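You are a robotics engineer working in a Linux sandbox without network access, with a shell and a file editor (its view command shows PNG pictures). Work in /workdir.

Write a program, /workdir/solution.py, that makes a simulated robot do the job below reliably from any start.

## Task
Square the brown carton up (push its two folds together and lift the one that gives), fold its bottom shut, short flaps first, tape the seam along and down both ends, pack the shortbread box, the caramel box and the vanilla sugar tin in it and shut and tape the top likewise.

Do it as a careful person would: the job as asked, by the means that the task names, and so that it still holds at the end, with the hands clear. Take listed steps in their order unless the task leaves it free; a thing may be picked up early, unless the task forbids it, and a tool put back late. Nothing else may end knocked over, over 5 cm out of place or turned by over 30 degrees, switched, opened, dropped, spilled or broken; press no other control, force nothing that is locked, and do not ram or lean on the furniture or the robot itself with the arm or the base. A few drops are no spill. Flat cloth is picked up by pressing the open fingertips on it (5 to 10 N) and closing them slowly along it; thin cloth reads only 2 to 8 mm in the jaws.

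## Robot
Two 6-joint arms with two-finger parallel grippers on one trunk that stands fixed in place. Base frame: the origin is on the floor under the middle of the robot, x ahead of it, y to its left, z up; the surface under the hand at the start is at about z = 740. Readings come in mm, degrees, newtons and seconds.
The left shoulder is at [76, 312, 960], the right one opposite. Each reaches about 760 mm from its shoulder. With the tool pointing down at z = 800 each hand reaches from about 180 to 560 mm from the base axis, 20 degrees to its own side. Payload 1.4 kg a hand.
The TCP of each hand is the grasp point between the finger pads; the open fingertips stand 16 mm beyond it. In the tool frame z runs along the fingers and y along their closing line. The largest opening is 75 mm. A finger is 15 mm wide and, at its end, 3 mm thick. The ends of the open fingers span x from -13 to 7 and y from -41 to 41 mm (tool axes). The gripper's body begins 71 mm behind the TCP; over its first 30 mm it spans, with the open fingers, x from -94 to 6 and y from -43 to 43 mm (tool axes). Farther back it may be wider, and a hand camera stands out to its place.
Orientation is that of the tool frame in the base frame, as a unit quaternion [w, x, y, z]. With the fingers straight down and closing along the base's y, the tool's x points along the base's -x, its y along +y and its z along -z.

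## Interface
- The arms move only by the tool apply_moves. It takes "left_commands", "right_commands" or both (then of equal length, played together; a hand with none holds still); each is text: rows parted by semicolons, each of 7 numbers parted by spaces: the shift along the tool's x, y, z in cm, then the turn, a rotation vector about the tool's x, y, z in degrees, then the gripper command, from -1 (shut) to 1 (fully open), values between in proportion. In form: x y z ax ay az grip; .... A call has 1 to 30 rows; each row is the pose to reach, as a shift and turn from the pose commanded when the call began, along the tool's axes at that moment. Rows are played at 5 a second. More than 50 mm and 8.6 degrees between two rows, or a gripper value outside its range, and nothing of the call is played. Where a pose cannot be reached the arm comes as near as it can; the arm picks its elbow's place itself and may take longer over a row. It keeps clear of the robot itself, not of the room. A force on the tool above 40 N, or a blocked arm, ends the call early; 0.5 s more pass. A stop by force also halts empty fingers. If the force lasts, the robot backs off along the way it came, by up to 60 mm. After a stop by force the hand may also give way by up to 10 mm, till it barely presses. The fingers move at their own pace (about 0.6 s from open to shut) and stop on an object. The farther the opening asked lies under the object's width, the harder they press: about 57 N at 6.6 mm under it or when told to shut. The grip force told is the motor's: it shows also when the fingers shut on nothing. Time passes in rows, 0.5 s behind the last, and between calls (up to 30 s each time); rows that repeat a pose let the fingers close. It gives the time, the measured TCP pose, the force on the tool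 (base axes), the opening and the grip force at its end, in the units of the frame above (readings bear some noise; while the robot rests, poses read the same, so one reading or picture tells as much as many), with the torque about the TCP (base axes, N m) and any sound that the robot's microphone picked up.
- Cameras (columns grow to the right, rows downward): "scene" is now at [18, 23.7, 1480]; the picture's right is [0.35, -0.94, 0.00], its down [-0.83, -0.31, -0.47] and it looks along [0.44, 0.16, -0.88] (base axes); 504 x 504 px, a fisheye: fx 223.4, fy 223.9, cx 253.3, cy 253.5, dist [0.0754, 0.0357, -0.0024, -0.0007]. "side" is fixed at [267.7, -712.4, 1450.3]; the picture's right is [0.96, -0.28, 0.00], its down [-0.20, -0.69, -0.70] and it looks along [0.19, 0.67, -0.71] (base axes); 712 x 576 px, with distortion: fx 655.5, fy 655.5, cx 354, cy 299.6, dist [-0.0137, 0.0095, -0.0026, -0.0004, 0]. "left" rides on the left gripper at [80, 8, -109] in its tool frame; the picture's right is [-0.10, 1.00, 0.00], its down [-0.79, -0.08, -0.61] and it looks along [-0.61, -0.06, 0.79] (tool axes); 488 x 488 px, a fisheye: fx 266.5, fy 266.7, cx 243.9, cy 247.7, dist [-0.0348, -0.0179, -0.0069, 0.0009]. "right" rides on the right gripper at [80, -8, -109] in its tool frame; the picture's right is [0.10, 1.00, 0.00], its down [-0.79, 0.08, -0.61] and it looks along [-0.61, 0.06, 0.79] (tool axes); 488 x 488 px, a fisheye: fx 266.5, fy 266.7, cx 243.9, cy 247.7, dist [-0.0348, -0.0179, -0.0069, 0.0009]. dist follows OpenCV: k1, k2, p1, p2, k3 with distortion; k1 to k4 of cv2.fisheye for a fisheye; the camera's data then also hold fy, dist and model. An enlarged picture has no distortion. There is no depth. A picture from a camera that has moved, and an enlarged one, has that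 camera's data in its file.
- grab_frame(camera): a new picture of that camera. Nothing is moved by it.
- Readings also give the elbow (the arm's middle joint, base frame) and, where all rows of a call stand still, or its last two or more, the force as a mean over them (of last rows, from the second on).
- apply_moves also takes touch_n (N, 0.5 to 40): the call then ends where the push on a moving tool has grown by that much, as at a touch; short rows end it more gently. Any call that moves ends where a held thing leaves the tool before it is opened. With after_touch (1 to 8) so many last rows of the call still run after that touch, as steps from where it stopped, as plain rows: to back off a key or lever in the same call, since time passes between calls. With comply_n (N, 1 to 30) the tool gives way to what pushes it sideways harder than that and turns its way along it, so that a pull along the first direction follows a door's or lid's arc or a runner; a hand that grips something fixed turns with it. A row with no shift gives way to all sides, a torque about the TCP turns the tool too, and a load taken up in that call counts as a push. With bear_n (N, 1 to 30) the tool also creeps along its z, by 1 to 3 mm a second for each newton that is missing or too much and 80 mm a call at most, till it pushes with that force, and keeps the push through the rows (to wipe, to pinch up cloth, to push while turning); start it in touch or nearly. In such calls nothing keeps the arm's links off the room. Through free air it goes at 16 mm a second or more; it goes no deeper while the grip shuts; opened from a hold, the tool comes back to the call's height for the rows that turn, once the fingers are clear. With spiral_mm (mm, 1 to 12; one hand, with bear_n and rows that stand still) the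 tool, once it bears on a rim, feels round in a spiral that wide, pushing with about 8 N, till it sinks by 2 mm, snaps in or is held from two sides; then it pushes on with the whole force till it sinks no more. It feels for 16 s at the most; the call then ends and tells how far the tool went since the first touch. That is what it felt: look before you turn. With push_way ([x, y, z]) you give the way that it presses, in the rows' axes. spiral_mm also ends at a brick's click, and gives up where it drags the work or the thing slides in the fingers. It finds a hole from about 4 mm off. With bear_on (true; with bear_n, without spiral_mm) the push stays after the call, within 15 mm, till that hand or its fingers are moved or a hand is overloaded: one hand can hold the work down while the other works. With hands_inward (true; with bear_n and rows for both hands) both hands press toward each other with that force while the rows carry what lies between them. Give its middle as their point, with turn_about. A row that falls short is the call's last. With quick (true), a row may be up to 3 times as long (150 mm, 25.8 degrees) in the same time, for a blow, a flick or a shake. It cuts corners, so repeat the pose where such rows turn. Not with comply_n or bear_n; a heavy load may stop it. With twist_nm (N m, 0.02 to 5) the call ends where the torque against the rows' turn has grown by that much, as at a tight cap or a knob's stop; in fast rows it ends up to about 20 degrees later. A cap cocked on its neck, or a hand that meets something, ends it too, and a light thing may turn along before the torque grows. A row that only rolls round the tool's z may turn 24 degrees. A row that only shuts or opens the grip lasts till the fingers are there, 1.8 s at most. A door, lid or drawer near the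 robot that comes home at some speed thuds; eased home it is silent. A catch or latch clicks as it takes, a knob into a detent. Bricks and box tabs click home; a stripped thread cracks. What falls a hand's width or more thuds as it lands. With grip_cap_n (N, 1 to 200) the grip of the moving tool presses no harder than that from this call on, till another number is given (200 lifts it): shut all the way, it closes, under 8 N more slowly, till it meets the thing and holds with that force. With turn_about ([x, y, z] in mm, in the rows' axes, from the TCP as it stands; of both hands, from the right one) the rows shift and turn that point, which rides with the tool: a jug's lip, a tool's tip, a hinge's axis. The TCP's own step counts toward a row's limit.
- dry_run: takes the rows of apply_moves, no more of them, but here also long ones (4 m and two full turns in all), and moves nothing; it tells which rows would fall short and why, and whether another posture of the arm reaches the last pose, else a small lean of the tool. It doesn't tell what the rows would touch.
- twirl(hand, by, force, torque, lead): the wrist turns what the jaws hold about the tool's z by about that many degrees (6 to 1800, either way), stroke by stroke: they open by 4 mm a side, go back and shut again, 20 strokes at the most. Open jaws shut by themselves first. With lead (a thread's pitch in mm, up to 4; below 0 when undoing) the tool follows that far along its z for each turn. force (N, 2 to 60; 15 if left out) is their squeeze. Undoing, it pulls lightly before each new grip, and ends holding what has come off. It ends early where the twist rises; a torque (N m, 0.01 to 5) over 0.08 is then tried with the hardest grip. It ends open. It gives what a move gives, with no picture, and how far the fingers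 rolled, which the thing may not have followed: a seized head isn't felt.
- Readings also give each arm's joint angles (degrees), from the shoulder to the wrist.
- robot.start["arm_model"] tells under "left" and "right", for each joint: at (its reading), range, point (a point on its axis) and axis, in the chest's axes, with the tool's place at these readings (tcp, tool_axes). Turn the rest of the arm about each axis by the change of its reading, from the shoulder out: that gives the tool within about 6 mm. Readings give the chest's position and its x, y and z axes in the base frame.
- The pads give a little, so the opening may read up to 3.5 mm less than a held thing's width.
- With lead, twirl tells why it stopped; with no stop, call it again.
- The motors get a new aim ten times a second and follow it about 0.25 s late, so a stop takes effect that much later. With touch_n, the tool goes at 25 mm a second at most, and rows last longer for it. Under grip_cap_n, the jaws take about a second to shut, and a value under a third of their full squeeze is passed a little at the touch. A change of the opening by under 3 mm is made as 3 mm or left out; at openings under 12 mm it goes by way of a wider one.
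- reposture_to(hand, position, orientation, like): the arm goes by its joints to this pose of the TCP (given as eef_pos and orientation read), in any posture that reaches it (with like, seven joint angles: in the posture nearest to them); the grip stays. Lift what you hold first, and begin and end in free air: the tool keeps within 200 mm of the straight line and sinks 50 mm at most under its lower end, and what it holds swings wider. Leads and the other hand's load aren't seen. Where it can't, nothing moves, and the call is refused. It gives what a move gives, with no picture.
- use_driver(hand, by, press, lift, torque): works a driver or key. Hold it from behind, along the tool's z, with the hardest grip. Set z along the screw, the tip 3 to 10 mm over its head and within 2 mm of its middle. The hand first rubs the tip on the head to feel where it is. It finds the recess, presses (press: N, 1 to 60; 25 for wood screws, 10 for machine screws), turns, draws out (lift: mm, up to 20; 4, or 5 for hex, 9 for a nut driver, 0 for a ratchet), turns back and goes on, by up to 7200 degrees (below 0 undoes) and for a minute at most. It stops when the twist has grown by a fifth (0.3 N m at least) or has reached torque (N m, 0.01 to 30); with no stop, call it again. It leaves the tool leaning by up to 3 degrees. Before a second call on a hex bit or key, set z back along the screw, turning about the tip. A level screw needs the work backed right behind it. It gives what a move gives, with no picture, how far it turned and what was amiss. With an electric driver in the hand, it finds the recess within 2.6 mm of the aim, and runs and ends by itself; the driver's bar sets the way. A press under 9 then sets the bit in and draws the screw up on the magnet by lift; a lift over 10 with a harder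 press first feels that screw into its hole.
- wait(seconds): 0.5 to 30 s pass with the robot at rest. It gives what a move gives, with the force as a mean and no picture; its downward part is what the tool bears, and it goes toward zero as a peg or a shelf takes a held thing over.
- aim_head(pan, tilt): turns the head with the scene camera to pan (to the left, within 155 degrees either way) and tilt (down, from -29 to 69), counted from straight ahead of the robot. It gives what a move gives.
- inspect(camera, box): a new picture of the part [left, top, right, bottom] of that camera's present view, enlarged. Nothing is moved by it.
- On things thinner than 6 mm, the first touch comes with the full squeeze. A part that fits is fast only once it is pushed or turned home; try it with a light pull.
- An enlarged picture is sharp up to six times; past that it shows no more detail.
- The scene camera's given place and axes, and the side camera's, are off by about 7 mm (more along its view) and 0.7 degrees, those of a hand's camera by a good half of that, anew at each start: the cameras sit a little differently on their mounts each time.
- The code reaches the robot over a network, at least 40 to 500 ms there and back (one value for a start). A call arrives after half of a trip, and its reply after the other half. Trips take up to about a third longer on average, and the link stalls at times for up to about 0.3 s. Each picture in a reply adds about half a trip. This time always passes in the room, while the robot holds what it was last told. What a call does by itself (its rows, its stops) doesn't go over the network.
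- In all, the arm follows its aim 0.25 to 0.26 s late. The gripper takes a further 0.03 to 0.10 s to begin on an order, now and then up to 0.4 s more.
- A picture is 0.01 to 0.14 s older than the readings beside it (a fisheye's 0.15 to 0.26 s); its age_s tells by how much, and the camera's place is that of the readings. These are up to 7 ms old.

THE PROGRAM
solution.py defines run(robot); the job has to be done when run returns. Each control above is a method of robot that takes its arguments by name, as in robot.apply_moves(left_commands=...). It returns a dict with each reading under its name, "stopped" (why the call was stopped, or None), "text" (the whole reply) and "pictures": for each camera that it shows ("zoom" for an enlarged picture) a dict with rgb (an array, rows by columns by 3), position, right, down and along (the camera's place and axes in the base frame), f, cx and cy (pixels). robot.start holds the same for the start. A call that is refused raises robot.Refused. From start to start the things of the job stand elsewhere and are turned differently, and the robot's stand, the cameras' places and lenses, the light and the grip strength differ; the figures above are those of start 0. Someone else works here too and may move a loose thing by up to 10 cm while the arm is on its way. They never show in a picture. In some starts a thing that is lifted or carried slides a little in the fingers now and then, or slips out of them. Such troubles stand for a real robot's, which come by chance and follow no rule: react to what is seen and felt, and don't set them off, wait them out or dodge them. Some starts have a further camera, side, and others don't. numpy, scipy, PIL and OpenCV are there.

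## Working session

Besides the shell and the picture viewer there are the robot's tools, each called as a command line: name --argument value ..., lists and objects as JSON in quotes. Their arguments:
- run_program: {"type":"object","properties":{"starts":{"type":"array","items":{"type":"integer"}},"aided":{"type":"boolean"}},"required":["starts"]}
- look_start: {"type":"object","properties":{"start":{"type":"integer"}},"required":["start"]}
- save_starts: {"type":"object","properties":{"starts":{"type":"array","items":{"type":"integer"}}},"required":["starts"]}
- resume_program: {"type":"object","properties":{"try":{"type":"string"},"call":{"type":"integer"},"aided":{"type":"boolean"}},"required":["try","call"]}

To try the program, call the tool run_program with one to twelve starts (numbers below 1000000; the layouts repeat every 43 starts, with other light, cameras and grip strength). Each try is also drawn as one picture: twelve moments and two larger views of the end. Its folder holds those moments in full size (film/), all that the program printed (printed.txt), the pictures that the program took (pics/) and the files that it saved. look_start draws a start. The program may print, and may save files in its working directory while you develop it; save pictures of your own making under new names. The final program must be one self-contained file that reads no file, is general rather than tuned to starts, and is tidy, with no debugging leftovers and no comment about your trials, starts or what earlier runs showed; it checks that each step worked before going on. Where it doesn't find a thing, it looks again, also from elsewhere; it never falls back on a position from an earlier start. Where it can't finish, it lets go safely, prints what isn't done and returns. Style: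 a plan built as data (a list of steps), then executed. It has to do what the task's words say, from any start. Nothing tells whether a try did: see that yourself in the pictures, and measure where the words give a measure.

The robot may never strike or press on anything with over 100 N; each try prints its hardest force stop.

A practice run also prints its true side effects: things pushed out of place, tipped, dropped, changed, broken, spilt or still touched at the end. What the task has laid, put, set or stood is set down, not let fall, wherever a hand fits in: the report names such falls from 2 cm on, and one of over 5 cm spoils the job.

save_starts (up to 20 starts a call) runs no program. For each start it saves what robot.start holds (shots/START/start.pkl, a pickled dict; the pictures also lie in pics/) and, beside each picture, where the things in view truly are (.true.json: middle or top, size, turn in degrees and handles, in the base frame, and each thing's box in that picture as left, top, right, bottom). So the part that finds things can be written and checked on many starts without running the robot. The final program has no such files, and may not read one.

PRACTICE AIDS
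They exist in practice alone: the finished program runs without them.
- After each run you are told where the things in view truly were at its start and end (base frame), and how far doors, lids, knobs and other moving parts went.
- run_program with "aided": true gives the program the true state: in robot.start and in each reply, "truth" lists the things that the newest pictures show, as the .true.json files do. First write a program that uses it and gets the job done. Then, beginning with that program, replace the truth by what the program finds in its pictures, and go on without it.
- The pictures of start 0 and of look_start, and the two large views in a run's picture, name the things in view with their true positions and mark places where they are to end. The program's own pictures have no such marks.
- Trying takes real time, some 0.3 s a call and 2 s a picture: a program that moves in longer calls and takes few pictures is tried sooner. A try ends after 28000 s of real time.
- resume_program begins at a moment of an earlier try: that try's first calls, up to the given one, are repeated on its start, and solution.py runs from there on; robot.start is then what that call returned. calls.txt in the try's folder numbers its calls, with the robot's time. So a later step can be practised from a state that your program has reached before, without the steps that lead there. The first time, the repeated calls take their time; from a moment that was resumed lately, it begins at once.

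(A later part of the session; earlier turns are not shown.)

View /tmp/a.png

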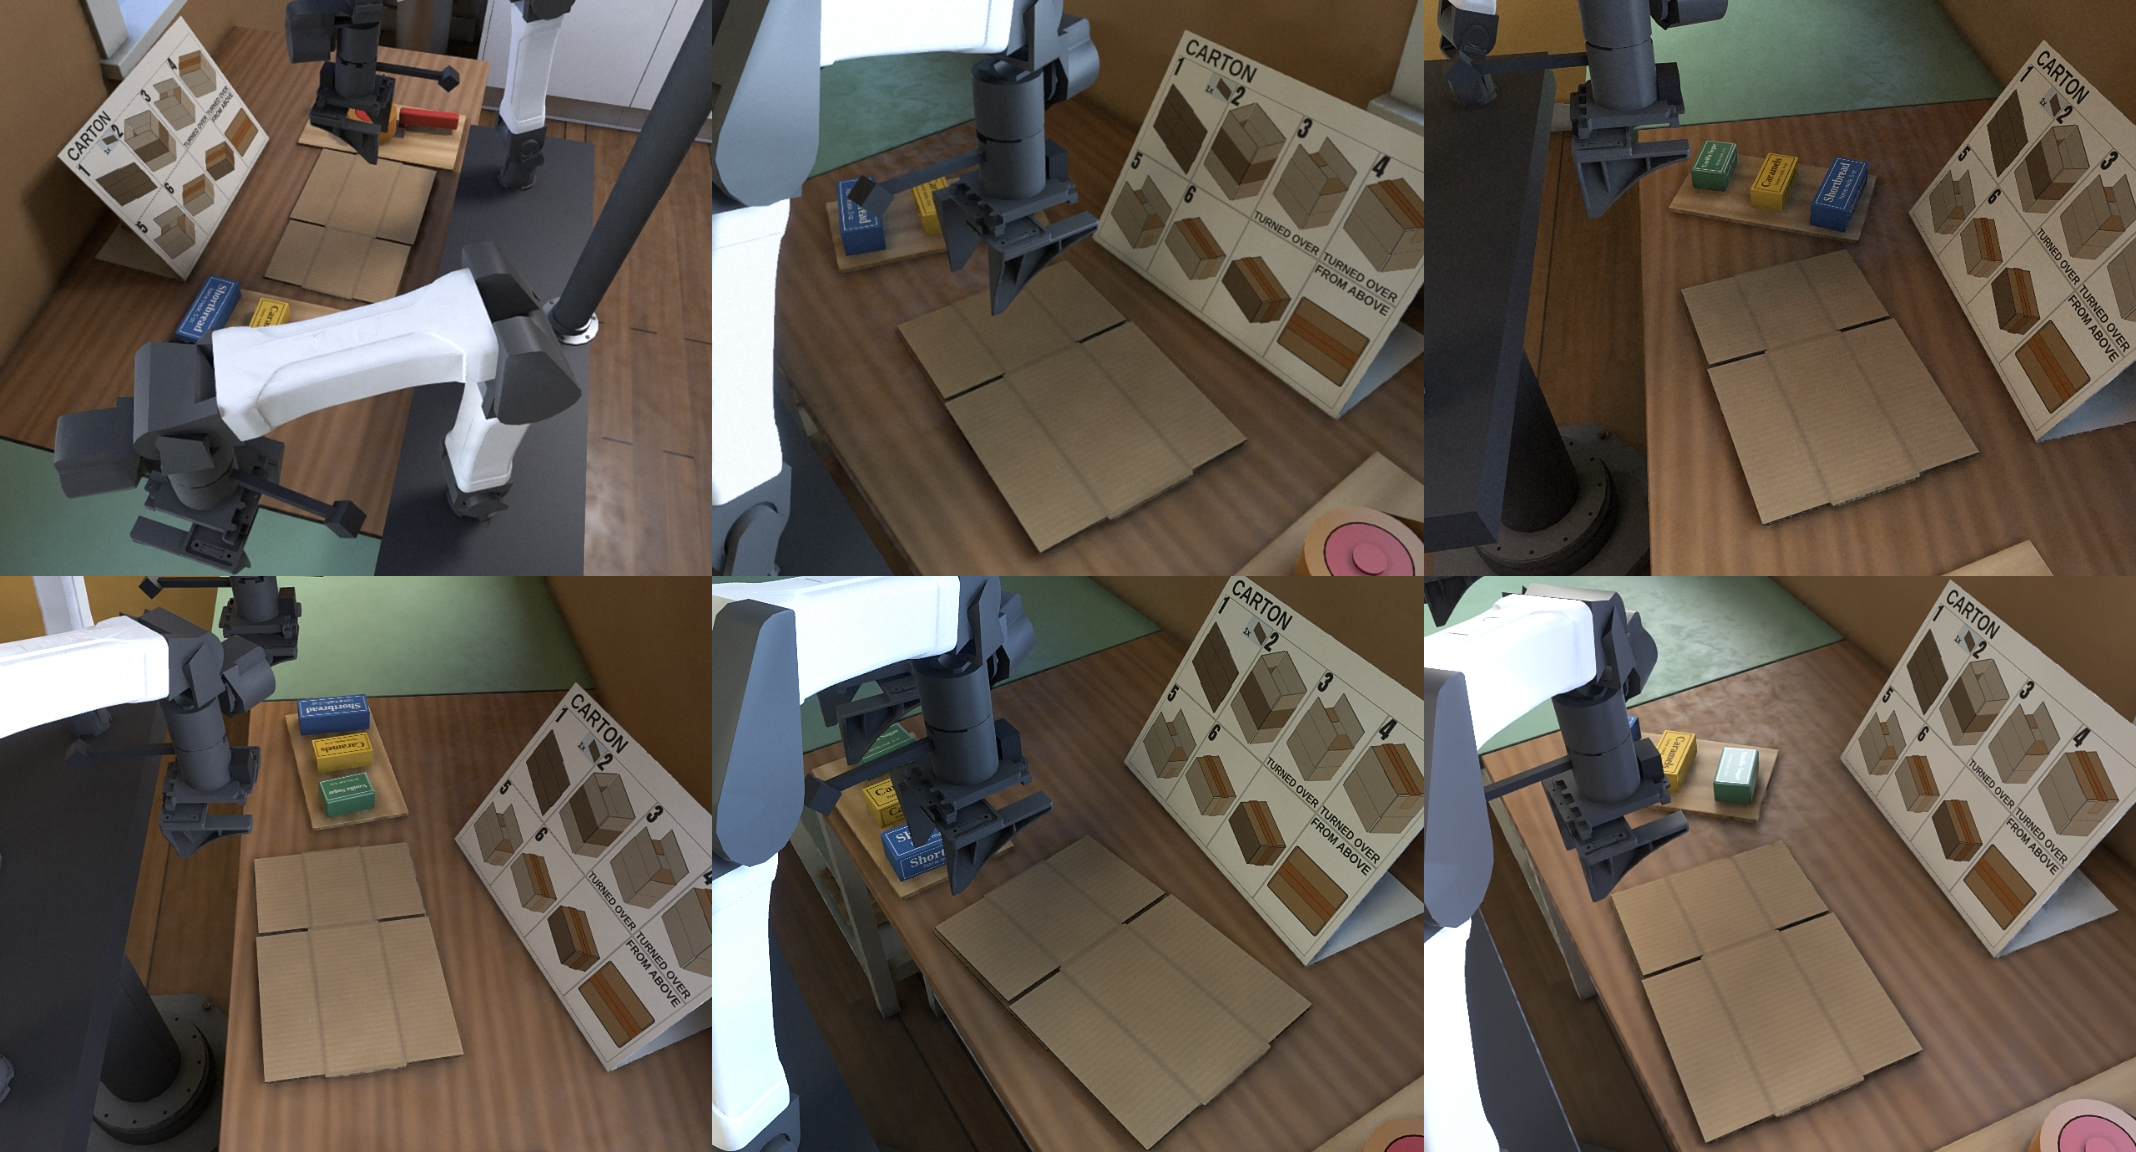

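```bash
cd /workdir; cat > solution.py <<'EOF'
import numpy as np
def run(robot):
    print(robot.start.keys())
    print(robot.start.get('truth'))
    r=robot.inspect(camera='side',box=[130,0,350,270])
    print(r['text'])
    r=robot.inspect(camera='side',box=[420,80,570,220])
    r=robot.apply_moves(right_commands='0 0 -3 0 0 0 1; 0 0 -6 0 0 0 1')
    print(r['text']); print(r.keys()); print(r['pictures'].keys())
    r=robot.reposture_to(hand='right',position=[250,-420,1050],orientation=[0,0,1,0])
    print(r['text'])
    r=robot.aim_head(pan=-40,tilt=55)
    print(r['text'])
    r=robot.reposture_to(hand='right',position=[430,-440,900],orientation=[0,0,1,0])
    r=robot.grab_frame(camera='right')
    print(r['text'])
    r=robot.inspect(camera='right',box=[120,60,370,310])
    r=robot.aim_head(pan=0,tilt=50)
    r=robot.inspect(camera='scene',box=[180,130,330,280])
    print(r['text'])
    print({k:v for k,v in r['pictures']['zoom'].items() if k!='rgb'})
    r=robot.dry_run(right_commands='0 0 10 0 0 0 1; -40 0 10 0 0 0 1')
    print(r)
EOF
```

```text
(no output)
```

run_program --starts '[1]' --aided true

```text
start 1: the program crashed; ended at 3 s after 4 calls; force stops 0; side effects: none; picture: runs/003_start1/film.png
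truly, at the start (base frame, mm): brown carton middle [507.0, -4.0, 742.0], turned -99.0 degrees; shortbread box middle [562.0, 291.0, 769.0], turned 90.0 degrees; brown carton inside top [463.0, 3.0, 818.0], turned -99.0 degrees; caramel box middle [457.0, 287.0, 766.0], turned 95.0 degrees; vanilla sugar tin middle [351.0, 294.0, 768.0], turned 99.0 degrees; brown carton back bottom flap middle [397.0, -139.0, 751.0], turned to 0.0 degrees (shut 90.0, open 0.0); brown carton front bottom flap middle [419.0, 9.0, 742.0], turned to 0.0 degrees (shut 90.0, open 0.0); brown carton left bottom flap middle [428.0, 43.0, 748.0], turned to 0.0 degrees (shut 90.0, open 0.0); brown carton back wall middle [485.0, -152.0, 751.0], turned to 178.0 degrees (shut 90.0, open 0.0); brown carton left wall middle [512.0, 31.0, 748.0], turned to 2.0 degrees (shut 90.0, open 0.0); brown carton back top flap middle [573.0, -165.0, 751.0], turned to 0.0 degrees (shut 90.0, open 0.0); brown carton front top flap middle [595.0, -17.0, 742.0], turned to 0.0 degrees (shut 90.0, open 0.0); brown carton left top flap middle [596.0, 18.0, 748.0], turned to 0.0 degrees (shut 90.0, open 0.0); sweets board middle [457.0, 287.0, 744.0], turned 95.0 degrees; red tape gun middle [448.0, -440.0, 778.0], turned 8.0 degrees; tape board middle [459.0, -441.0, 744.0], turned -87.0 degrees
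truly, at the end (base frame, mm): brown carton middle [507.0, -4.0, 742.0], turned -99.0 degrees; shortbread box middle [562.0, 291.0, 769.0], turned 90.0 degrees; brown carton inside top [463.0, 3.0, 818.0], turned -99.0 degrees; caramel box middle [457.0, 287.0, 766.0], turned 95.0 degrees; vanilla sugar tin middle [351.0, 294.0, 768.0], turned 99.0 degrees; brown carton back bottom flap middle [397.0, -139.0, 751.0], turned to 0.0 degrees (shut 90.0, open 0.0); brown carton front bottom flap middle [419.0, 9.0, 742.0], turned to 0.0 degrees (shut 90.0, open 0.0); brown carton left bottom flap middle [428.0, 43.0, 748.0], turned to 0.0 degrees (shut 90.0, open 0.0); brown carton back wall middle [485.0, -152.0, 751.0], turned to 178.0 degrees (shut 90.0, open 0.0); brown carton left wall middle [512.0, 31.0, 748.0], turned to 2.0 degrees (shut 90.0, open 0.0); brown carton back top flap middle [573.0, -165.0, 751.0], turned to 0.0 degrees (shut 90.0, open 0.0); brown carton front top flap middle [595.0, -17.0, 742.0], turned to 0.0 degrees (shut 90.0, open 0.0); brown carton left top flap middle [596.0, 18.0, 748.0], turned to 0.0 degrees (shut 90.0, open 0.0); sweets board middle [457.0, 287.0, 744.0], turned 95.0 degrees; red tape gun middle [448.0, -440.0, 778.0], turned 8.0 degrees
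truly, parts that move: brown carton back bottom flap turns from 90 (shut) to 0 (open) degrees: 0 at the start, 0 to 0 on the way, 0 at the end; brown carton front bottom flap turns from 90 (shut) to 0 (open) degrees: 0 at the start, 0 to 0 on the way, 0 at the end; brown carton left bottom flap turns from 90 (shut) to 0 (open) degrees: 0 at the start, 0 to 0 on the way, 0 at the end; brown carton back wall turns from 90 (shut) to 0 (open) degrees: 178 at the start, 178 to 178 on the way, 178 at the end; brown carton left wall turns from 90 (shut) to 0 (open) degrees: 2 at the start, 2 to 2 on the way, 2 at the end; brown carton back top flap turns from 90 (shut) to 0 (open) degrees: 0 at the start, 0 to 0 on the way, 0 at the end; brown carton front top flap turns from 90 (shut) to 0 (open) degrees: 0 at the start, 0 to 0 on the way, 0 at the end; brown carton left top flap turns from 90 (shut) to 0 (open) degrees: 0 at the start, 0 to 0 on the way, 0 at the end
99, -0.03], 'pivot': [558.0, 24.0, 748.0], 'now': 0.0, 'shut_open': [90.0, 0.0]}, {'name': 'sweets board', 'centre': [457.0, 287.0, 744.0], 'size': [165.0, 300.0, 9.0], 'yaw': 95.0, 'tilt': 0, 'foot_top_z': [740.0, 749.0]}, {'name': 'red tape gun', 'centre': [448.0, -440.0, 778.0], 'size': [307.0, 125.0, 58.0], 'yaw': 8.0, 'tilt': 0, 'foot_top_z': [749.0, 807.0], 'handles': [[358.0, -470.0, 778.0]]}, {'name': 'tape board', 'centre': [459.0, -441.0, 744.0], 'size': [190.0, 350.0, 9.0], 'yaw': -87.0, 'tilt': 0, 'foot_top_z': [740.0, 749.0]}]
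2.14 times; it has an f, cx and cy of its own
clock: 2.1
left_eef_pos: [220.5, 502.9, 1020.9]
left_orientation: [0.001, -0.001, 1.0, 0.007]
left_contact_force: [0.7, -0.1, 0.3]
left_wrist_torque: [0.0, -0.01, 0.0]
left_opening: 75.0
left_gripper_force: 0.1
left_joint angles: [-44.4, 3.5, 0.0, 91.6, 84.2, 90.5, -44.4]
left_elbow: [86.0, 324.8, 1224.0]
right_eef_pos: [324.0, -77.1, 1011.2]
right_orientation: [0.003, -0.002, 1.0, 0.006]
right_contact_force: [-0.7, -1.3, -1.0]
right_wrist_torque: [0.04, -0.02, 0.01]
right_opening: 75.0
right_gripper_force: 0.0
right_joint angles: [35.7, 24.7, 0.0, 67.2, 87.4, 89.7, 35.6]
right_elbow: [166.1, -224.0, 1200.0]
right joints allow a turn about the tool's z of: [80.0, 0.0]
chest position: [-0.0, 0.1, 960.0]
chest axes: [[1.0, 0.0, 0.0], [0.0, 1.0, 0.0], [0.0, 0.0, 1.0]]
head pan, tilt: [32.6, 46.7]
dict_keys(['stopped', 'text', 'clock', 'left_eef_pos', 'left_orientation', 'left_contact_force', 'left_wrist_torque', 'left_opening', 'left_gripper_force', 'left_joint angles', 'left_elbow', 'right_eef_pos', 'right_orientation', 'right_contact_force', 'right_wrist_torque', 'right_opening', 'right_gripper_force', 'right_joint angles', 'right_elbow', "right joints allow a turn about the tool's z of", 'chest position', 'chest axes', 'head pan, tilt', 'truth', 'pictures'])
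dict_keys([])
Traceback (most recent call last):
  File "solution.py", line 10, in run
    r=robot.reposture_to(hand='right',position=[250,-420,1050],orientation=[0,0,1,0])
Refused: it found no way there; nothing moved
```

```bash
cd /workdir; ls -R runs/003_start1; cat runs/003_start1/calls.txt; cat runs/003_start1/pics/*.json | head -c 1500
```

```text
runs/003_start1:
calls.txt
film
film.png
pics
printed.txt
solution.py

runs/003_start1/film:
00_0s.png
01_0s.png
02_0s.png
03_0s.png
04_0s.png
05_0s.png
06_3s.png
07_3s.png
08_3s.png
09_3s.png
10_3s.png
11_3s.png

runs/003_start1/pics:
000_left.json
000_left.png
000_right.json
000_right.png
000_scene.json
000_scene.png
000_side.json
000_side.png
001_zoom.json
001_zoom.png
002_zoom.json
002_zoom.png
1 0.2 s inspect
2 0.7 s inspect
3 2.1 s apply_moves
{"position": [141.0, 509.2, 1129.4], "right": [0.0958, 0.9953, 0.0129], "down": [0.7859, -0.0835, 0.6127], "along": [0.611, -0.0487, -0.7902], "f": 266.5, "cx": 243.9, "cy": 247.7, "fy": 266.7, "dist": [-0.0348, -0.0179, -0.0069, 0.0009], "model": "fisheye", "age_s": 0.205}{"position": [244.6, -84.4, 1061.3], "right": [-0.1011, 0.9949, 0.0058], "down": [0.7865, 0.0763, 0.6129], "along": [0.6093, 0.0665, -0.7902], "f": 266.5, "cx": 243.9, "cy": 247.7, "fy": 266.7, "dist": [-0.0348, -0.0179, -0.0069, 0.0009], "model": "fisheye", "age_s": 0.209}{"position": [26.1, 46.0, 1500.8], "right": [0.5384, -0.8427, 0.0], "down": [-0.6129, -0.3915, -0.6863], "along": [0.5784, 0.3695, -0.7273], "f": 223.4, "cx": 253.3, "cy": 253.5, "fy": 223.9, "dist": [0.0754, 0.0357, -0.0024, -0.0007], "model": "fisheye", "age_s": 0.228}{"position": [74.4, 478.9, 1648.8], "right": [-0.7695, -0.6386, 0.0], "down": [-0.5486, 0.6611, -0.5119], "along": [0.3269, -0.3939, -0.8591], "f": 536.1, "cx": 354.0, "cy":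 299.6, "fy": 536.0, "dist": [-0.0137, 0.0095, -0.0026, -0.0004, 0], "model": "radial", "age_s": 0.105}{"position": [74.4, 478.9, 1648.8], "right": [-0.7695, -0.6386, 0.0], "down": [-0.5486, 0.6611, -0.5119], "along": [0.3269, -0.3939, -0.8591], "f": 1146.5, "cx": 600.0, "cy": 640.1, "age_s": 0.116}{"position": [74.4, 478.9, 1648.8], "right": [-0.7695, -0.6386, 0.0], "down": [-0.5486, 0.6611, -0.5119], "along": [0.3269, -0.3939, -0.8591], "f": 2209.4, "cx": -226.2, "cy": 904.7, "age_s": 0.106}
```

View /workdir/runs/003_start1/film.png

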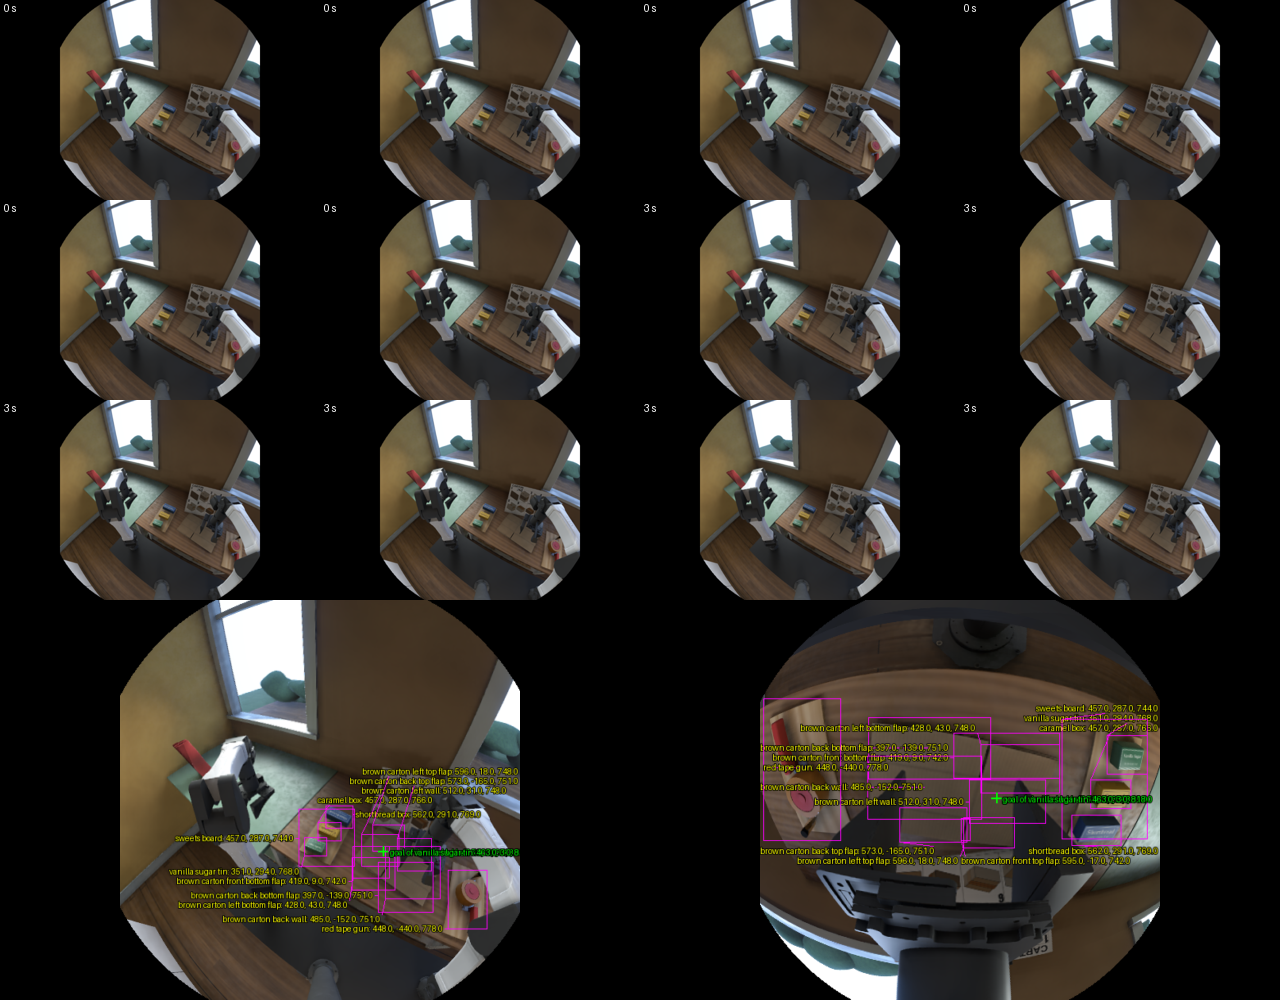

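View /workdir/runs/003_start1/pics/001_zoom.png

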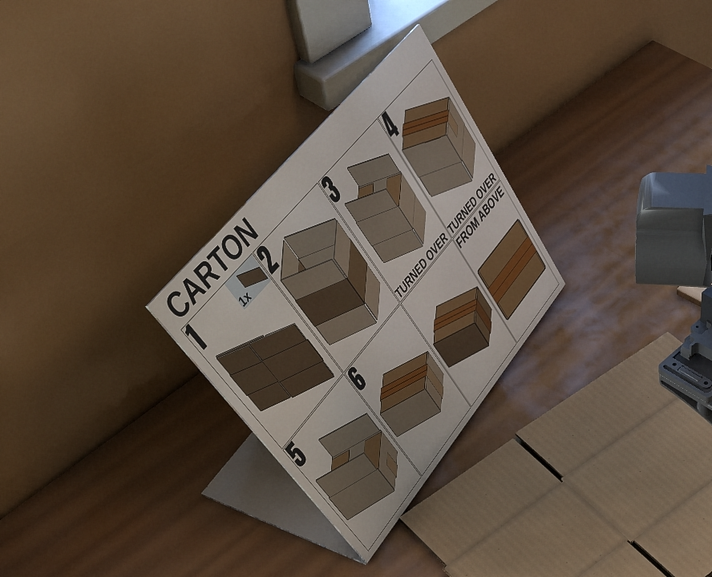

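View /workdir/runs/003_start1/pics/002_zoom.png

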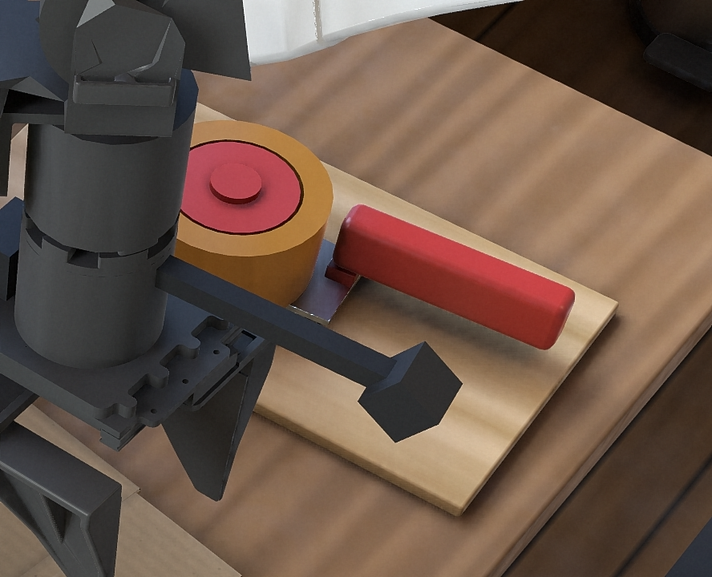

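```bash
mkdir -p /workdir/dev && cd /workdir/dev; cat > kin.py <<'EOF'
import numpy as np, pickle
from scipy.spatial.transform import Rotation as Rot
def rotv(a,deg):
    return Rot.from_rotvec(np.asarray(a,float)/np.linalg.norm(a)*np.radians(deg)).as_matrix()
def zero_model(start,side):
    m=start['arm_model'][side]
    idx=[0,1,3,4,5,6]
    at=np.array(m['at'])[idx]; P=np.array(m['point'])[idx]+[0,0,960]; A=np.array(m['axis'])[idx]
    return at,P,A,np.array(m['tcp'])+[0,0,960],np.array(m['tool_axes'])
def fk(model,q):
    at,P,A,t,T=model
    R=np.eye(3); p=np.zeros(3); pts=[]; ax=[]
    for i in range(6):
        pts.append(R@P[i]+p); ax.append(R@A[i])
        Ri=rotv(A[i],q[i]-at[i])
        p=p+R@(P[i]-Ri@P[i]); R=R@Ri
    return R@t+p, R@T.T, np.array(pts), np.array(ax)
if __name__=='__main__':
    np.set_printoptions(precision=2,suppress=True)
    for s in (0,1,5):
        st=pickle.load(open(f'../shots/{s}/start.pkl','rb'))
        for side in('left','right'):
            m=zero_model(st,side)
            p,R,pts,ax=fk(m,[0,0,90,0,90,0])
            print(side,p,R.T.ravel()); print(pts.ravel()); print(ax.ravel())
EOF
python3 kin.py
```

```text
left [ 565.3   299.98 1240.07] [-0. -0. -1.  0.  1. -0.  1. -0.  0.]
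[  60.    300.    919.1    79.98  299.97  960.     80.05  299.99 1224.04
  324.99  299.91 1284.03  399.02  300.01 1323.5   434.29  300.   1283.98]
[ 0.  0. -1.  0.  1.  0.  0.  1. -0.  0.  1.  0. -0.  0.  1. -1.  0. -0.]
right [ 565.32 -300.03 1239.99] [ 0.  0. -1.  0.  1.  0.  1. -0.  0.]
[  60.   -300.    919.1    79.98 -299.93  960.     80.06 -299.96 1223.99
  324.97 -299.94 1284.03  398.96 -300.01 1323.58  434.27 -300.07 1284.06]
[ 0.  0.  1.  0.  1.  0.  0.  1. -0.  0.  1. -0.  0. -0. -1.  1. -0.  0.]
left [ 565.27  300.03 1239.97] [-0.  0. -1.  0.  1.  0.  1. -0. -0.]
[  60.    300.    919.1    80.01  299.98  960.     80.    299.92 1224.
  325.    299.93 1283.98  399.01  299.96 1323.46  434.31  299.99 1283.93]
[ 0.  0. -1. -0.  1.  0. -0.  1.  0. -0.  1. -0.  0.  0.  1. -1.  0.  0.]
right [ 565.29 -300.01 1239.9 ] [-0. -0. -1.  0.  1. -0.  1. -0. -0.]
[  60.   -300.    919.1    80.04 -299.95  960.     80.03 -299.94 1223.99
  325.06 -299.96 1283.96  399.   -299.98 1323.45  434.36 -300.05 1283.92]
[ 0.  0.  1.  0.  1.  0.  0.  1. -0.  0.  1.  0. -0.  0. -1.  1. -0. -0.]
left [ 565.35  299.95 1240.09] [ 0. -0. -1. -0.  1.  0.  1.  0.  0.]
[  60.    300.    919.1    80.03  299.95  960.     80.05  299.98 1224.05
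  324.99  299.98 1284.02  399.05  299.96 1323.51  434.3   299.95 1284.03]
[ 0.  0. -1.  0.  1.  0.  0.  1. -0.  0.  1.  0. -0.  0.  1. -1. -0. -0.]
right [ 565.33 -300.   1240.02] [ 0.  0. -1.  0.  1. -0.  1.  0.  0.]
[  60.   -300.    919.1    79.96 -299.96  960.     80.02 -299.99 1224.03
  325.03 -299.97 1284.02  399.03 -300.02 1323.47  434.34 -300.03 1284.04]
[ 0.  0.  1.  0.  1.  0.  0.  1.  0.  0.  1.  0.  0. -0. -1.  1.  0.  0.]
```

```bash
cd /workdir/dev; cat > base.py <<'EOF'
import math

import cv2
import numpy as np
from scipy import ndimage, optimize
from scipy.spatial.transform import Rotation

X, Y, Z = np.eye(3)
HANDS = ("left", "right")
SIGN = {"left": 1.0, "right": -1.0}


# ---------------------------------------------------------------- geometry

def vec(*v):
    return np.array(v, float)


def unit(v):
    v = np.asarray(v, float)
    return v / np.linalg.norm(v)


def turn(axis, degrees):
    return Rotation.from_rotvec(unit(axis) * math.radians(degrees)).as_matrix()


def rotvec(matrix):
    return np.degrees(Rotation.from_matrix(matrix).as_rotvec())


def from_rotvec(v):
    return Rotation.from_rotvec(np.radians(v)).as_matrix()


def wrap(degrees, period=360.0):
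    return (degrees + period / 2) % period - period / 2


def aim(z, x):
    """Tool axes with the fingers along z and the camera's side towards x."""
    z = unit(z)
    x = unit(np.asarray(x, float) - z * np.dot(x, z))
    return np.column_stack([x, np.cross(z, x), z])


DOWN = aim(-Z, -X)


class Pose:
    """A rigid frame: origin p (mm) and axes R (columns)."""

    def __init__(self, p=(0, 0, 0), R=np.eye(3)):
        self.p, self.R = np.array(p, float), np.array(R, float)

    def __mul__(self, other):
        return Pose(self.p + self.R @ other.p, self.R @ other.R)

    def inv(self):
        return Pose(-self.R.T @ self.p, self.R.T)

    def at(self, *point):
        return np.asarray(point[0] if len(point) == 1 else point, float) @ self.R.T + self.p

    def local(self, point):
        return (np.asarray(point, float) - self.p) @ self.R

    def moved(self, shift):
        return Pose(self.p + shift, self.R)

    def along(self, *shift):
        return Pose(self.at(*shift), self.R)

    def turned(self, axis, degrees, about=None):
        about = self.p if about is None else np.asarray(about, float)
        R = turn(axis, degrees)
        return Pose(about + R @ (self.p - about), R @ self.R)

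    def blend(self, other, t):
        return Pose(self.p + t * (other.p - self.p), from_rotvec(t * rotvec(other.R @ self.R.T)) @ self.R)

    def gap(self, other):
        return np.linalg.norm(other.p - self.p), np.linalg.norm(rotvec(other.R @ self.R.T))

    @property
    def yaw(self):
        return math.degrees(math.atan2(self.R[1, 0], self.R[0, 0]))

    def __repr__(self):
        return "[%.1f %.1f %.1f | x %.2f %.2f %.2f | z %.2f %.2f %.2f]" % (*self.p, *self.R[:, 0], *self.R[:, 2])


def flat_pose(x, y, z, yaw):
    return Pose((x, y, z), turn(Z, yaw))


# ---------------------------------------------------------------- arm model

UPPER_ARM, FOREARM, WRIST, HAND, TCP_OFFSET = 264.0, (245.0, 60.0), 74.0, 166.3, 44.0
JOINT_RANGE = np.array([[-148, 173], [-88, 118], [2, 175], [-88, 88], [2, 178], [-118, 118]], float)


def arm_base(hand):
    return vec(60.0, 300.0 * SIGN[hand], 960.0)


def joints_for(hand, pose):
    """The six joint angles that give a tool pose, or None when it is too far."""
    x, z = pose.R[:, 0], pose.R[:, 2]
    wrist = pose.p - TCP_OFFSET * x - HAND * z - arm_base(hand)
    heading = math.atan2(wrist[1], wrist[0])
    out = vec(math.cos(heading), math.sin(heading), 0)
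    side = np.cross(Z, out)
    pitch = math.atan2(-z[2], z @ out)
    r = wrist @ out - WRIST * math.cos(pitch) - 20.0
    h = wrist[2] + WRIST * math.sin(pitch)
    lower = math.hypot(*FOREARM)
    cosine = (r * r + h * h - UPPER_ARM ** 2 - lower ** 2) / (2 * UPPER_ARM * lower)
    if abs(cosine) > 1:
        return None
    bend = math.acos(cosine)
    q2 = math.atan2(r, h) - math.atan2(lower * math.sin(bend), UPPER_ARM + lower * cosine)
    q3 = bend + math.atan2(FOREARM[1], FOREARM[0])
    q4 = pitch - (q2 + q3 - math.pi / 2)
    q5 = math.asin(np.clip(z @ side, -1, 1))
    level_x = -out * math.sin(pitch) - Z * math.cos(pitch)
    q6 = math.atan2(np.cross(level_x, x) @ z, level_x @ x)
    s = SIGN[hand]
    q = np.degrees([-s * heading, q2, q3, q4, math.pi / 2 + s * q5, -s * q6])
    q[3] = wrap(q[3])
    return q


def arm_frames(hand, q):
    """Shoulder, elbow, the two wrist points and the tool pose at these joint angles."""
    s = SIGN[hand]
    R = turn(Z, -s * q[0])
    shoulder = arm_base(hand) + R @ vec(20, 0, 0)
    R = R @ turn(Y, q[1])
    elbow = shoulder + R @ vec(0, 0, UPPER_ARM)
    R = R @ turn(Y, q[2] - 90)
    wrist = elbow + R @ vec(FOREARM[0], 0, FOREARM[1])
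    R = R @ turn(Y, q[3])
    swivel = wrist + R @ vec(WRIST, 0, 0)
    R = R @ turn(Z, s * (q[4] - 90)) @ turn(X, -s * q[5])
    return shoulder, elbow, wrist, swivel, Pose(swivel + R @ vec(HAND, 0, -TCP_OFFSET), R @ aim(X, -Z))


def margin(hand, pose):
    """Degrees left to the nearest joint limit; below zero the pose is out of reach."""
    q = joints_for(hand, pose)
    if q is None:
        return -90.0
    return min(np.min(q - JOINT_RANGE[:, 0]), np.min(JOINT_RANGE[:, 1] - q), q[2] - 22.0)


# ---------------------------------------------------------------- cameras

class View:
    """A picture with its camera: projects points and casts rays."""

    def __init__(self, data):
        self.rgb = data["rgb"]
        self.pose = Pose(data["position"], np.column_stack([data["right"], data["down"], data["along"]]))
        self.f = vec(data["f"], data.get("fy", data["f"]))
        self.c = vec(data["cx"], data["cy"])
        self.k = np.array(data["dist"], float) if data.get("model") == "fisheye" else None

    def bent(self, angle):
        a2 = angle * angle
        return angle * (1 + a2 * (self.k[0] + a2 * (self.k[1] + a2 * (self.k[2] + a2 * self.k[3]))))

    def project(self, points):
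        q = self.pose.local(points)
        if self.k is None:
            return q[..., :2] / np.maximum(q[..., 2:], 1e-6) * self.f + self.c
        r = np.maximum(np.linalg.norm(q[..., :2], axis=-1, keepdims=True), 1e-9)
        return q[..., :2] / r * self.bent(np.minimum(np.arctan2(r, q[..., 2:]), 1.5)) * self.f + self.c

    def rays(self, pixels):
        d = (np.asarray(pixels, float) - self.c) / self.f
        if self.k is None:
            q = np.concatenate([d, np.ones(d.shape[:-1] + (1,))], -1)
            q /= np.linalg.norm(q, axis=-1, keepdims=True)
        else:
            r = np.maximum(np.linalg.norm(d, axis=-1, keepdims=True), 1e-9)
            table = np.linspace(0, 1.5, 300)
            angle = np.interp(r, self.bent(table), table)
            q = np.concatenate([d / r * np.sin(angle), np.cos(angle)], -1)
        return q @ self.pose.R.T

    def on_level(self, pixels, z):
        d = self.rays(pixels)
        return self.pose.p + d * ((z - self.pose.p[2]) / d[..., 2:])

    def sample(self, points, image=None):
        uv = self.project(points).astype(np.float32)
        image = self.rgb if image is None else image
        return cv2.remap(image, uv[..., 0], uv[..., 1], cv2.INTER_LINEAR)
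EOF
cat > t1.py <<'EOF'
from base import *
import pickle
np.set_printoptions(precision=1,suppress=True,linewidth=200)
for s in (0,1,5):
    st=pickle.load(open(f'../shots/{s}/start.pkl','rb'))
    for h in HANDS:
        w,x,y,z=st[h+'_orientation']
        P=Pose(st[h+'_eef_pos'],Rotation.from_quat([x,y,z,w]).as_matrix())
        q=joints_for(h,P)
        print(q,st[h+'_joint angles'],arm_frames(h,q)[4].gap(P))
import kin
rng=np.random.default_rng(0)
for h in HANDS:
    m=kin.zero_model(st,h)
    for i in range(3):
        q=np.array([0,20,90,0,90,0])+rng.uniform(-50,50,6)
        p,R,_,_=kin.fk(m,q); P=Pose(p,R)
        print(arm_frames(h,q)[4].gap(P), joints_for(h,P)-q)
# max height for tool down
for r in range(150,750,50):
    zs=[z for z in range(700,1300,5) if margin('right',Pose((r,-300,z),DOWN))>0]
    print(r,(zs[0],zs[-1]) if zs else None)
EOF
python3 t1.py
```

```text
[-37.3  24.1  81.4  74.   90.6 -37.2] [-37.4, 24.1, 0.0, 81.3, 74.0, 90.6, -37.2] (np.float64(3.595093471822542e-13), np.float64(2.087893848421245e-14))
[31.5 16.6 91.7 71.6 89.6 31.3] [31.5, 16.5, 0.0, 91.8, 71.6, 89.7, 31.3] (np.float64(1.3923737144427707e-13), np.float64(1.6225470282300538e-14))
[-44.5   3.5  91.7  84.2  90.5 -44.4] [-44.5, 3.5, 0.0, 91.6, 84.3, 90.5, -44.4] (np.float64(1.6077746776921858e-13), np.float64(9.64301446949893e-15))
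[35.9 24.2 81.4 74.2 89.7 35.7] [35.9, 24.3, 0.0, 81.3, 74.2, 89.7, 35.7] (np.float64(1.530555893832145e-13), np.float64(1.915320924621401e-14))
[14.2 11.  87.2 82.1 90.5 14.3] [14.3, 11.0, 0.0, 87.2, 82.0, 90.5, 14.3] (np.float64(1.2710574864626038e-13), np.float64(2.385970728226226e-14))
[47.3 23.4 82.5 74.  89.7 47. ] [47.3, 23.3, 0.0, 82.5, 74.0, 89.7, 47.0] (np.float64(3.510002004754367e-13), np.float64(1.956852159006625e-14))
(np.float64(0.04715581274725703), np.float64(0.004314354222319878)) [ 0.  0. -0.  0. -0. -0.]
(np.float64(0.1068414856858366), np.float64(0.004412495262103558)) [ 0.  0. -0.  0. -0.  0.]
(np.float64(0.1154198177406005), np.float64(0.004207421576675646)) [ 0.  0. -0.  0.  0. -0.]
(np.float64(0.04423359758735616), np.float64(0.005998413022699373)) [ 0.  0. -0.  0. -0. -0.]
(np.float64(0.03841940832184357), np.float64(0.006847142480195283)) [ 0.  0. -0.  0. -0.  0.]
(np.float64(0.04212845293626975), np.float64(0.003791118529462598)) [-0.  0. -0.  0. -0. -0.]
150 (700, 995)
200 (700, 1020)
250 (700, 1030)
300 (700, 1030)
350 (700, 1025)
400 (700, 1005)
450 (700, 975)
500 (700, 920)
550 (700, 750)
600 None
650 None
700 None
```

```bash
cd /workdir/dev; cat > rig.py <<'EOF'


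# ---------------------------------------------------------------- motion

class Trouble(Exception):
    """A step did not work out."""


def other(hand):
    return "left" if hand == "right" else "right"


class Rig:
    """The robot, moved by poses in the base frame."""

    def __init__(self, robot):
        self.robot = robot
        self.now = dict(robot.start)
        self.sent = {h: self.pose(h) for h in HANDS}
        self.jaw = {h: self.opening(h) / 37.5 - 1 for h in HANDS}

    def call(self, name, **arguments):
        reply = getattr(self.robot, name)(**arguments)
        self.now.update(reply)
        return reply

    def pose(self, hand):
        w, x, y, z = self.now[hand + "_orientation"]
        return Pose(self.now[hand + "_eef_pos"], Rotation.from_quat([x, y, z, w]).as_matrix())

    def force(self, hand):
        return np.array(self.now[hand + "_contact_force"], float)

    def opening(self, hand):
        return self.now[hand + "_opening"]

    def joints(self, hand):
        return np.delete(np.array(self.now[hand + "_joint angles"], float), 2)

    def look(self, camera, box=None):
        if box is None:
            return View(self.call("grab_frame", camera=camera)["pictures"][camera])
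        return View(self.call("inspect", camera=camera, box=[int(round(v)) for v in box])["pictures"]["zoom"])

    def play(self, rows, **options):
        """Plays equally long lists of poses, one for each hand. Tells why it stopped early."""
        count = len(next(iter(rows.values())))
        for first in range(0, count, 30):
            commands = {}
            for hand, poses in rows.items():
                back = self.sent[hand].inv()
                steps = [back * pose for pose in poses[first:first + 30]]
                commands[hand + "_commands"] = "; ".join(
                    "%.3f %.3f %.3f %.3f %.3f %.3f %.3f" % (*(s.p / 10), *rotvec(s.R), self.jaw[hand]) for s in steps)
            stopped = self.call("apply_moves", **commands, **options)["stopped"]
            for hand, poses in rows.items():
                self.sent[hand] = self.pose(hand) if stopped else poses[first:first + 30][-1]
            if stopped:
                return stopped
        return None

    def move(self, step=25.0, swing=6.0, hold=0, left=None, right=None, **options):
        """Straight lines through way points; the hands reach their n-th points together."""
        ways = {h: w if isinstance(w, list) else [w] for h, w in (("left", left), ("right", right)) if w is not None}
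        rows = {h: [] for h in ways}
        at = {h: self.sent[h] for h in ways}
        for i in range(max(map(len, ways.values()))):
            goal = {h: w[min(i, len(w) - 1)] for h, w in ways.items()}
            gaps = np.array([at[h].gap(goal[h]) for h in ways])
            n = max(1, math.ceil(np.max(gaps / (step, swing)) - 1e-6))
            for h in ways:
                rows[h] += [at[h].blend(goal[h], (k + 1) / n) for k in range(n)]
            at = goal
        return self.play({h: r + r[-1:] * hold for h, r in rows.items()}, **options)

    def go(self, hand, way, **options):
        return self.move(**{hand: way}, **options)

    def grip(self, width, *hands, rows=3, **options):
        for hand in hands:
            self.jaw[hand] = float(np.clip(width / 37.5 - 1, -1, 1))
        return self.play({h: [self.sent[h]] * rows for h in hands}, **options)

    def swing_to(self, **goals):
        """Moves by the joints, which keeps every row within reach."""
        rows = {}
        ends = {h: (joints_for(h, self.sent[h]), joints_for(h, g)) for h, g in goals.items()}
        n = max(2, *(math.ceil(np.abs(b - a).max() / 4.0) for a, b in ends.values()))
        while True:
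            rows = {h: [arm_frames(h, a + (b - a) * k / n)[4] for k in range(n + 1)] for h, (a, b) in ends.items()}
            gaps = np.array([p.gap(q) for r in rows.values() for p, q in zip(r, r[1:])])
            if np.all(gaps.max(0) < (40.0, 8.0)):
                return self.play({h: r[1:] for h, r in rows.items()})
            n += 1
EOF
cat > dbg.py <<'EOF'


np.set_printoptions(precision=1, suppress=True, linewidth=200)
TRUTH = {}
def truth(rig, fresh=None):
    if fresh:
        rig.look(fresh)
    for t in rig.now.get('truth') or []:
        TRUTH[t['name'].replace('brown carton ', '').replace('brown ','')] = t
    return TRUTH
def show(rig, tag='', hands=HANDS):
    s = '%-14s t=%.0f' % (tag, rig.now['clock'])
    for h in hands:
        p = rig.pose(h)
        s += '  %s p%s d%s dr%s F%s o%.1f' % (h[0].upper(), p.p, p.p - rig.sent[h].p, rotvec(p.R @ rig.sent[h].R.T), rig.force(h), rig.opening(h))
    if rig.now.get('stopped'): s += ' STOP:' + str(rig.now['stopped'])[:150]
    for k in rig.now:
        if 'sound' in k or 'heard' in k: s += ' %s=%s' % (k, rig.now[k])
    print(s)
def zoom(rig, cam, point, size):
    v = View(rig.cams[cam]) if cam == 'side' else rig.look(cam)
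    uv = v.project(np.array(point, float))
    r = size / 2 * v.f[0] / np.linalg.norm(np.array(point) - v.pose.p)
    H, W = v.rgb.shape[:2]
    a = W / H
    return rig.look(cam, [max(0, uv[0] - r * a), max(0, uv[1] - r), min(W, uv[0] + r * a), min(H, uv[1] + r)])
EOF
cat > mk.sh <<'EOF'
#!/bin/bash
# usage: mk.sh exp.py  -> builds ../solution.py from the parts
cd /workdir/dev
cat base.py rig.py ${PARTS} dbg.py $1 > ../solution.py && python3 -m py_compile ../solution.py && echo built
EOF
chmod +x mk.sh
cat > e.py <<'EOF'
def run(robot):
    rig = Rig(robot); rig.cams = robot.start['pictures']
    T = truth(rig)
    g = np.array(T['red tape gun']['centre'])
    rig.swing_to(right=Pose((300,-330,980),DOWN)); show(rig,'a',['right'])
    zoom(rig,'side',g,300)
    zoom(rig,'side',g+[100,0,0],130)
    P=Pose(g+[-20,0,130],DOWN)
    print(margin('right',P))
    rig.swing_to(right=P); show(rig,'b',['right'])
    rig.look('right')
    zoom(rig,'right',g+[100,0,0],150)
    # look from the left side
    P=Pose(g+[60,120,80],aim((0.2,-0.6,-1),(0,1,0)))
    print(margin('right',P),joints_for('right',P))
    P=Pose(g+[90,90,90],turn(Z,-80)@DOWN)
    print(margin('right',P),joints_for('right',P))
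    rig.swing_to(right=P); show(rig,'c',['right'])
    zoom(rig,'right',g+[100,0,0],150)
    P=Pose(g+[90,-90,90],turn(Z,70)@DOWN)
    print(margin('right',P),joints_for('right',P))
    rig.swing_to(right=Pose(g+[60,0,170],DOWN))
    rig.swing_to(right=P); show(rig,'d',['right'])
    zoom(rig,'right',g+[100,0,0],150)
EOF
./mk.sh e.py
```

```text
built
```

run_program --starts '[14]' --aided true

```text
start 14: the program crashed; ended at 0 s after 1 calls; force stops 0; side effects: none; picture: runs/004_start14/film.png
truly, at the start (base frame, mm): brown carton middle [395.0, -8.0, 742.0], turned -102.0 degrees; shortbread box middle [574.0, 362.0, 769.0], turned 119.0 degrees; brown carton inside top [352.0, 1.0, 818.0], turned -102.0 degrees; caramel box middle [483.0, 309.0, 766.0], turned 123.0 degrees; vanilla sugar tin middle [387.0, 264.0, 768.0], turned 127.0 degrees; brown carton back bottom flap middle [277.0, -137.0, 751.0], turned to 0.0 degrees (shut 90.0, open 0.0); brown carton front bottom flap middle [308.0, 10.0, 742.0], turned to 0.0 degrees (shut 90.0, open 0.0); brown carton left bottom flap middle [320.0, 44.0, 748.0], turned to 0.0 degrees (shut 90.0, open 0.0); brown carton back wall middle [364.0, -155.0, 751.0], turned to 178.0 degrees (shut 90.0, open 0.0); brown carton left wall middle [403.0, 26.0, 748.0], turned to 2.0 degrees (shut 90.0, open 0.0); brown carton back top flap middle [451.0, -173.0, 751.0], turned to 0.0 degrees (shut 90.0, open 0.0); sweets board middle [483.0, 309.0, 744.0], turned 123.0 degrees; brown carton front top flap middle [482.0, -27.0, 742.0], turned to 0.0 degrees (shut 90.0, open 0.0); brown carton left top flap middle [486.0, 8.0, 748.0], turned to 0.0 degrees (shut 90.0, open 0.0); red tape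 gun middle [395.0, -393.0, 778.0], turned 1.0 degrees; tape board middle [407.0, -396.0, 744.0], turned -94.0 degrees
truly, at the end (base frame, mm): brown carton middle [395.0, -8.0, 742.0], turned -102.0 degrees; shortbread box middle [574.0, 362.0, 769.0], turned 119.0 degrees; brown carton inside top [352.0, 1.0, 818.0], turned -102.0 degrees; caramel box middle [483.0, 309.0, 766.0], turned 123.0 degrees; vanilla sugar tin middle [387.0, 264.0, 768.0], turned 127.0 degrees; brown carton back bottom flap middle [277.0, -137.0, 751.0], turned to 0.0 degrees (shut 90.0, open 0.0); brown carton front bottom flap middle [308.0, 10.0, 742.0], turned to 0.0 degrees (shut 90.0, open 0.0); brown carton left bottom flap middle [320.0, 44.0, 748.0], turned to 0.0 degrees (shut 90.0, open 0.0); brown carton back wall middle [364.0, -155.0, 751.0], turned to 178.0 degrees (shut 90.0, open 0.0); brown carton left wall middle [403.0, 26.0, 748.0], turned to 2.0 degrees (shut 90.0, open 0.0); brown carton back top flap middle [451.0, -173.0, 751.0], turned to 0.0 degrees (shut 90.0, open 0.0); sweets board middle [483.0, 309.0, 744.0], turned 123.0 degrees; brown carton front top flap middle [482.0, -27.0, 742.0], turned to 0.0 degrees (shut 90.0, open 0.0); brown carton left top flap middle [486.0, 8.0, 748.0], turned to 0.0 degrees (shut 90.0, open 0.0); red tape gun middle [395.0, -393.0, 778.0], turned 1.0 degrees; tape board middle [407.0, -396.0, 744.0], turned -94.0 degrees
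truly, parts that move: brown carton back bottom flap turns from 90 (shut) to 0 (open) degrees: 0 at the start, 0 to 0 on the way, 0 at the end; brown carton front bottom flap turns from 90 (shut) to 0 (open) degrees: 0 at the start, 0 to 0 on the way, 0 at the end; brown carton left bottom flap turns from 90 (shut) to 0 (open) degrees: 0 at the start, 0 to 0 on the way, 0 at the end; brown carton back wall turns from 90 (shut) to 0 (open) degrees: 178 at the start, 178 to 178 on the way, 178 at the end; brown carton left wall turns from 90 (shut) to 0 (open) degrees: 2 at the start, 2 to 2 on the way, 2 at the end; brown carton back top flap turns from 90 (shut) to 0 (open) degrees: 0 at the start, 0 to 0 on the way, 0 at the end; brown carton front top flap turns from 90 (shut) to 0 (open) degrees: 0 at the start, 0 to 0 on the way, 0 at the end; brown carton left top flap turns from 90 (shut) to 0 (open) degrees: 0 at the start, 0 to 0 on the way, 0 at the end
Traceback (most recent call last):
  File "solution.py", line 324, in run
    rig.swing_to(right=Pose((300,-330,980),DOWN)); show(rig,'a',['right'])
    ~~~~~~~~~~~~^^^^^^^^^^^^^^^^^^^^^^^^^^^^^^^^^
  File "solution.py", line 292, in swing_to
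    return self.play({h: r[1:] for h, r in rows.items()})
           ~~~~~~~~~^^^^^^^^^^^^^^^^^^^^^^^^^^^^^^^^^^^^^
  File "solution.py", line 254, in play
    stopped = self.call("apply_moves", **commands, **options)["stopped"]
              ~~~~~~~~~^^^^^^^^^^^^^^^^^^^^^^^^^^^^^^^^^^^^^^
  File "solution.py", line 222, in call
    reply = getattr(self.robot, name)(**arguments)
Refused: 1.003 is not a number from -1 to 1
```

```bash
cd /workdir/dev; sed -i 's|self.jaw = {h: self.opening(h) / 37.5 - 1 for h in HANDS}|self.jaw = {h: min(1.0, self.opening(h) / 37.5 - 1) for h in HANDS}|' rig.py; ./mk.sh e.py
cat > /workdir/dev/sheet.py <<'EOF'
#!/usr/bin/env python3
"""sheet.py [run|last] [first] [count] [cols] [width] : contact sheet of a run's pictures -> /tmp/a.png ; prints printed.txt with -p"""
import sys,glob,os
from PIL import Image, ImageDraw
a=sys.argv[1:]
run=sorted(glob.glob('/workdir/runs/*'),key=lambda p:int(os.path.basename(p).split('_')[0]))[-1] if not a or a[0]=='last' else glob.glob('/workdir/runs/%03d_*'%int(a[0]))[0]
files=[f for f in sorted(glob.glob(run+'/pics/*.png')) if not os.path.basename(f).startswith('000_')]
sel=a[1] if len(a)>1 else ':'
if ':' in sel:
    lo,hi=sel.split(':'); files=files[int(lo) if lo else None:int(hi) if hi else None]
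else:
    files=[f for n in sel.split(',') for f in files if int(os.path.basename(f).split('_')[0])==int(n)]
cols=int(a[2]) if len(a)>2 else 3
w=int(a[3]) if len(a)>3 else 520
ims=[Image.open(f).convert('RGB') for f in files]
h=max(int(w*i.height/i.width) for i in ims)
W=Image.new('RGB',(w*min(cols,len(ims)),h*((len(ims)+cols-1)//cols)))
for k,(f,i) in enumerate(zip(files,ims)):
    i=i.resize((w,int(w*i.height/i.width)),Image.LANCZOS); ImageDraw.Draw(i).text((3,3),os.path.basename(f),fill=(255,255,0))
    W.paste(i,(w*(k%cols),h*(k//cols)))
W.save('/tmp/a.png'); print(run,len(ims),W.size)
EOF
chmod +x sheet.py
cat > /workdir/dev/pr.sh <<'EOF'
#!/bin/bash
d=$(ls -d /workdir/runs/* | sort -t/ -k4 -n | tail -1)
[ -n "$1" ] && d=$(ls -d /workdir/runs/$(printf %03d $1)_*)
echo $d; cat $d/printed.txt
EOF
chmod +x pr.sh
```

```text
built
```

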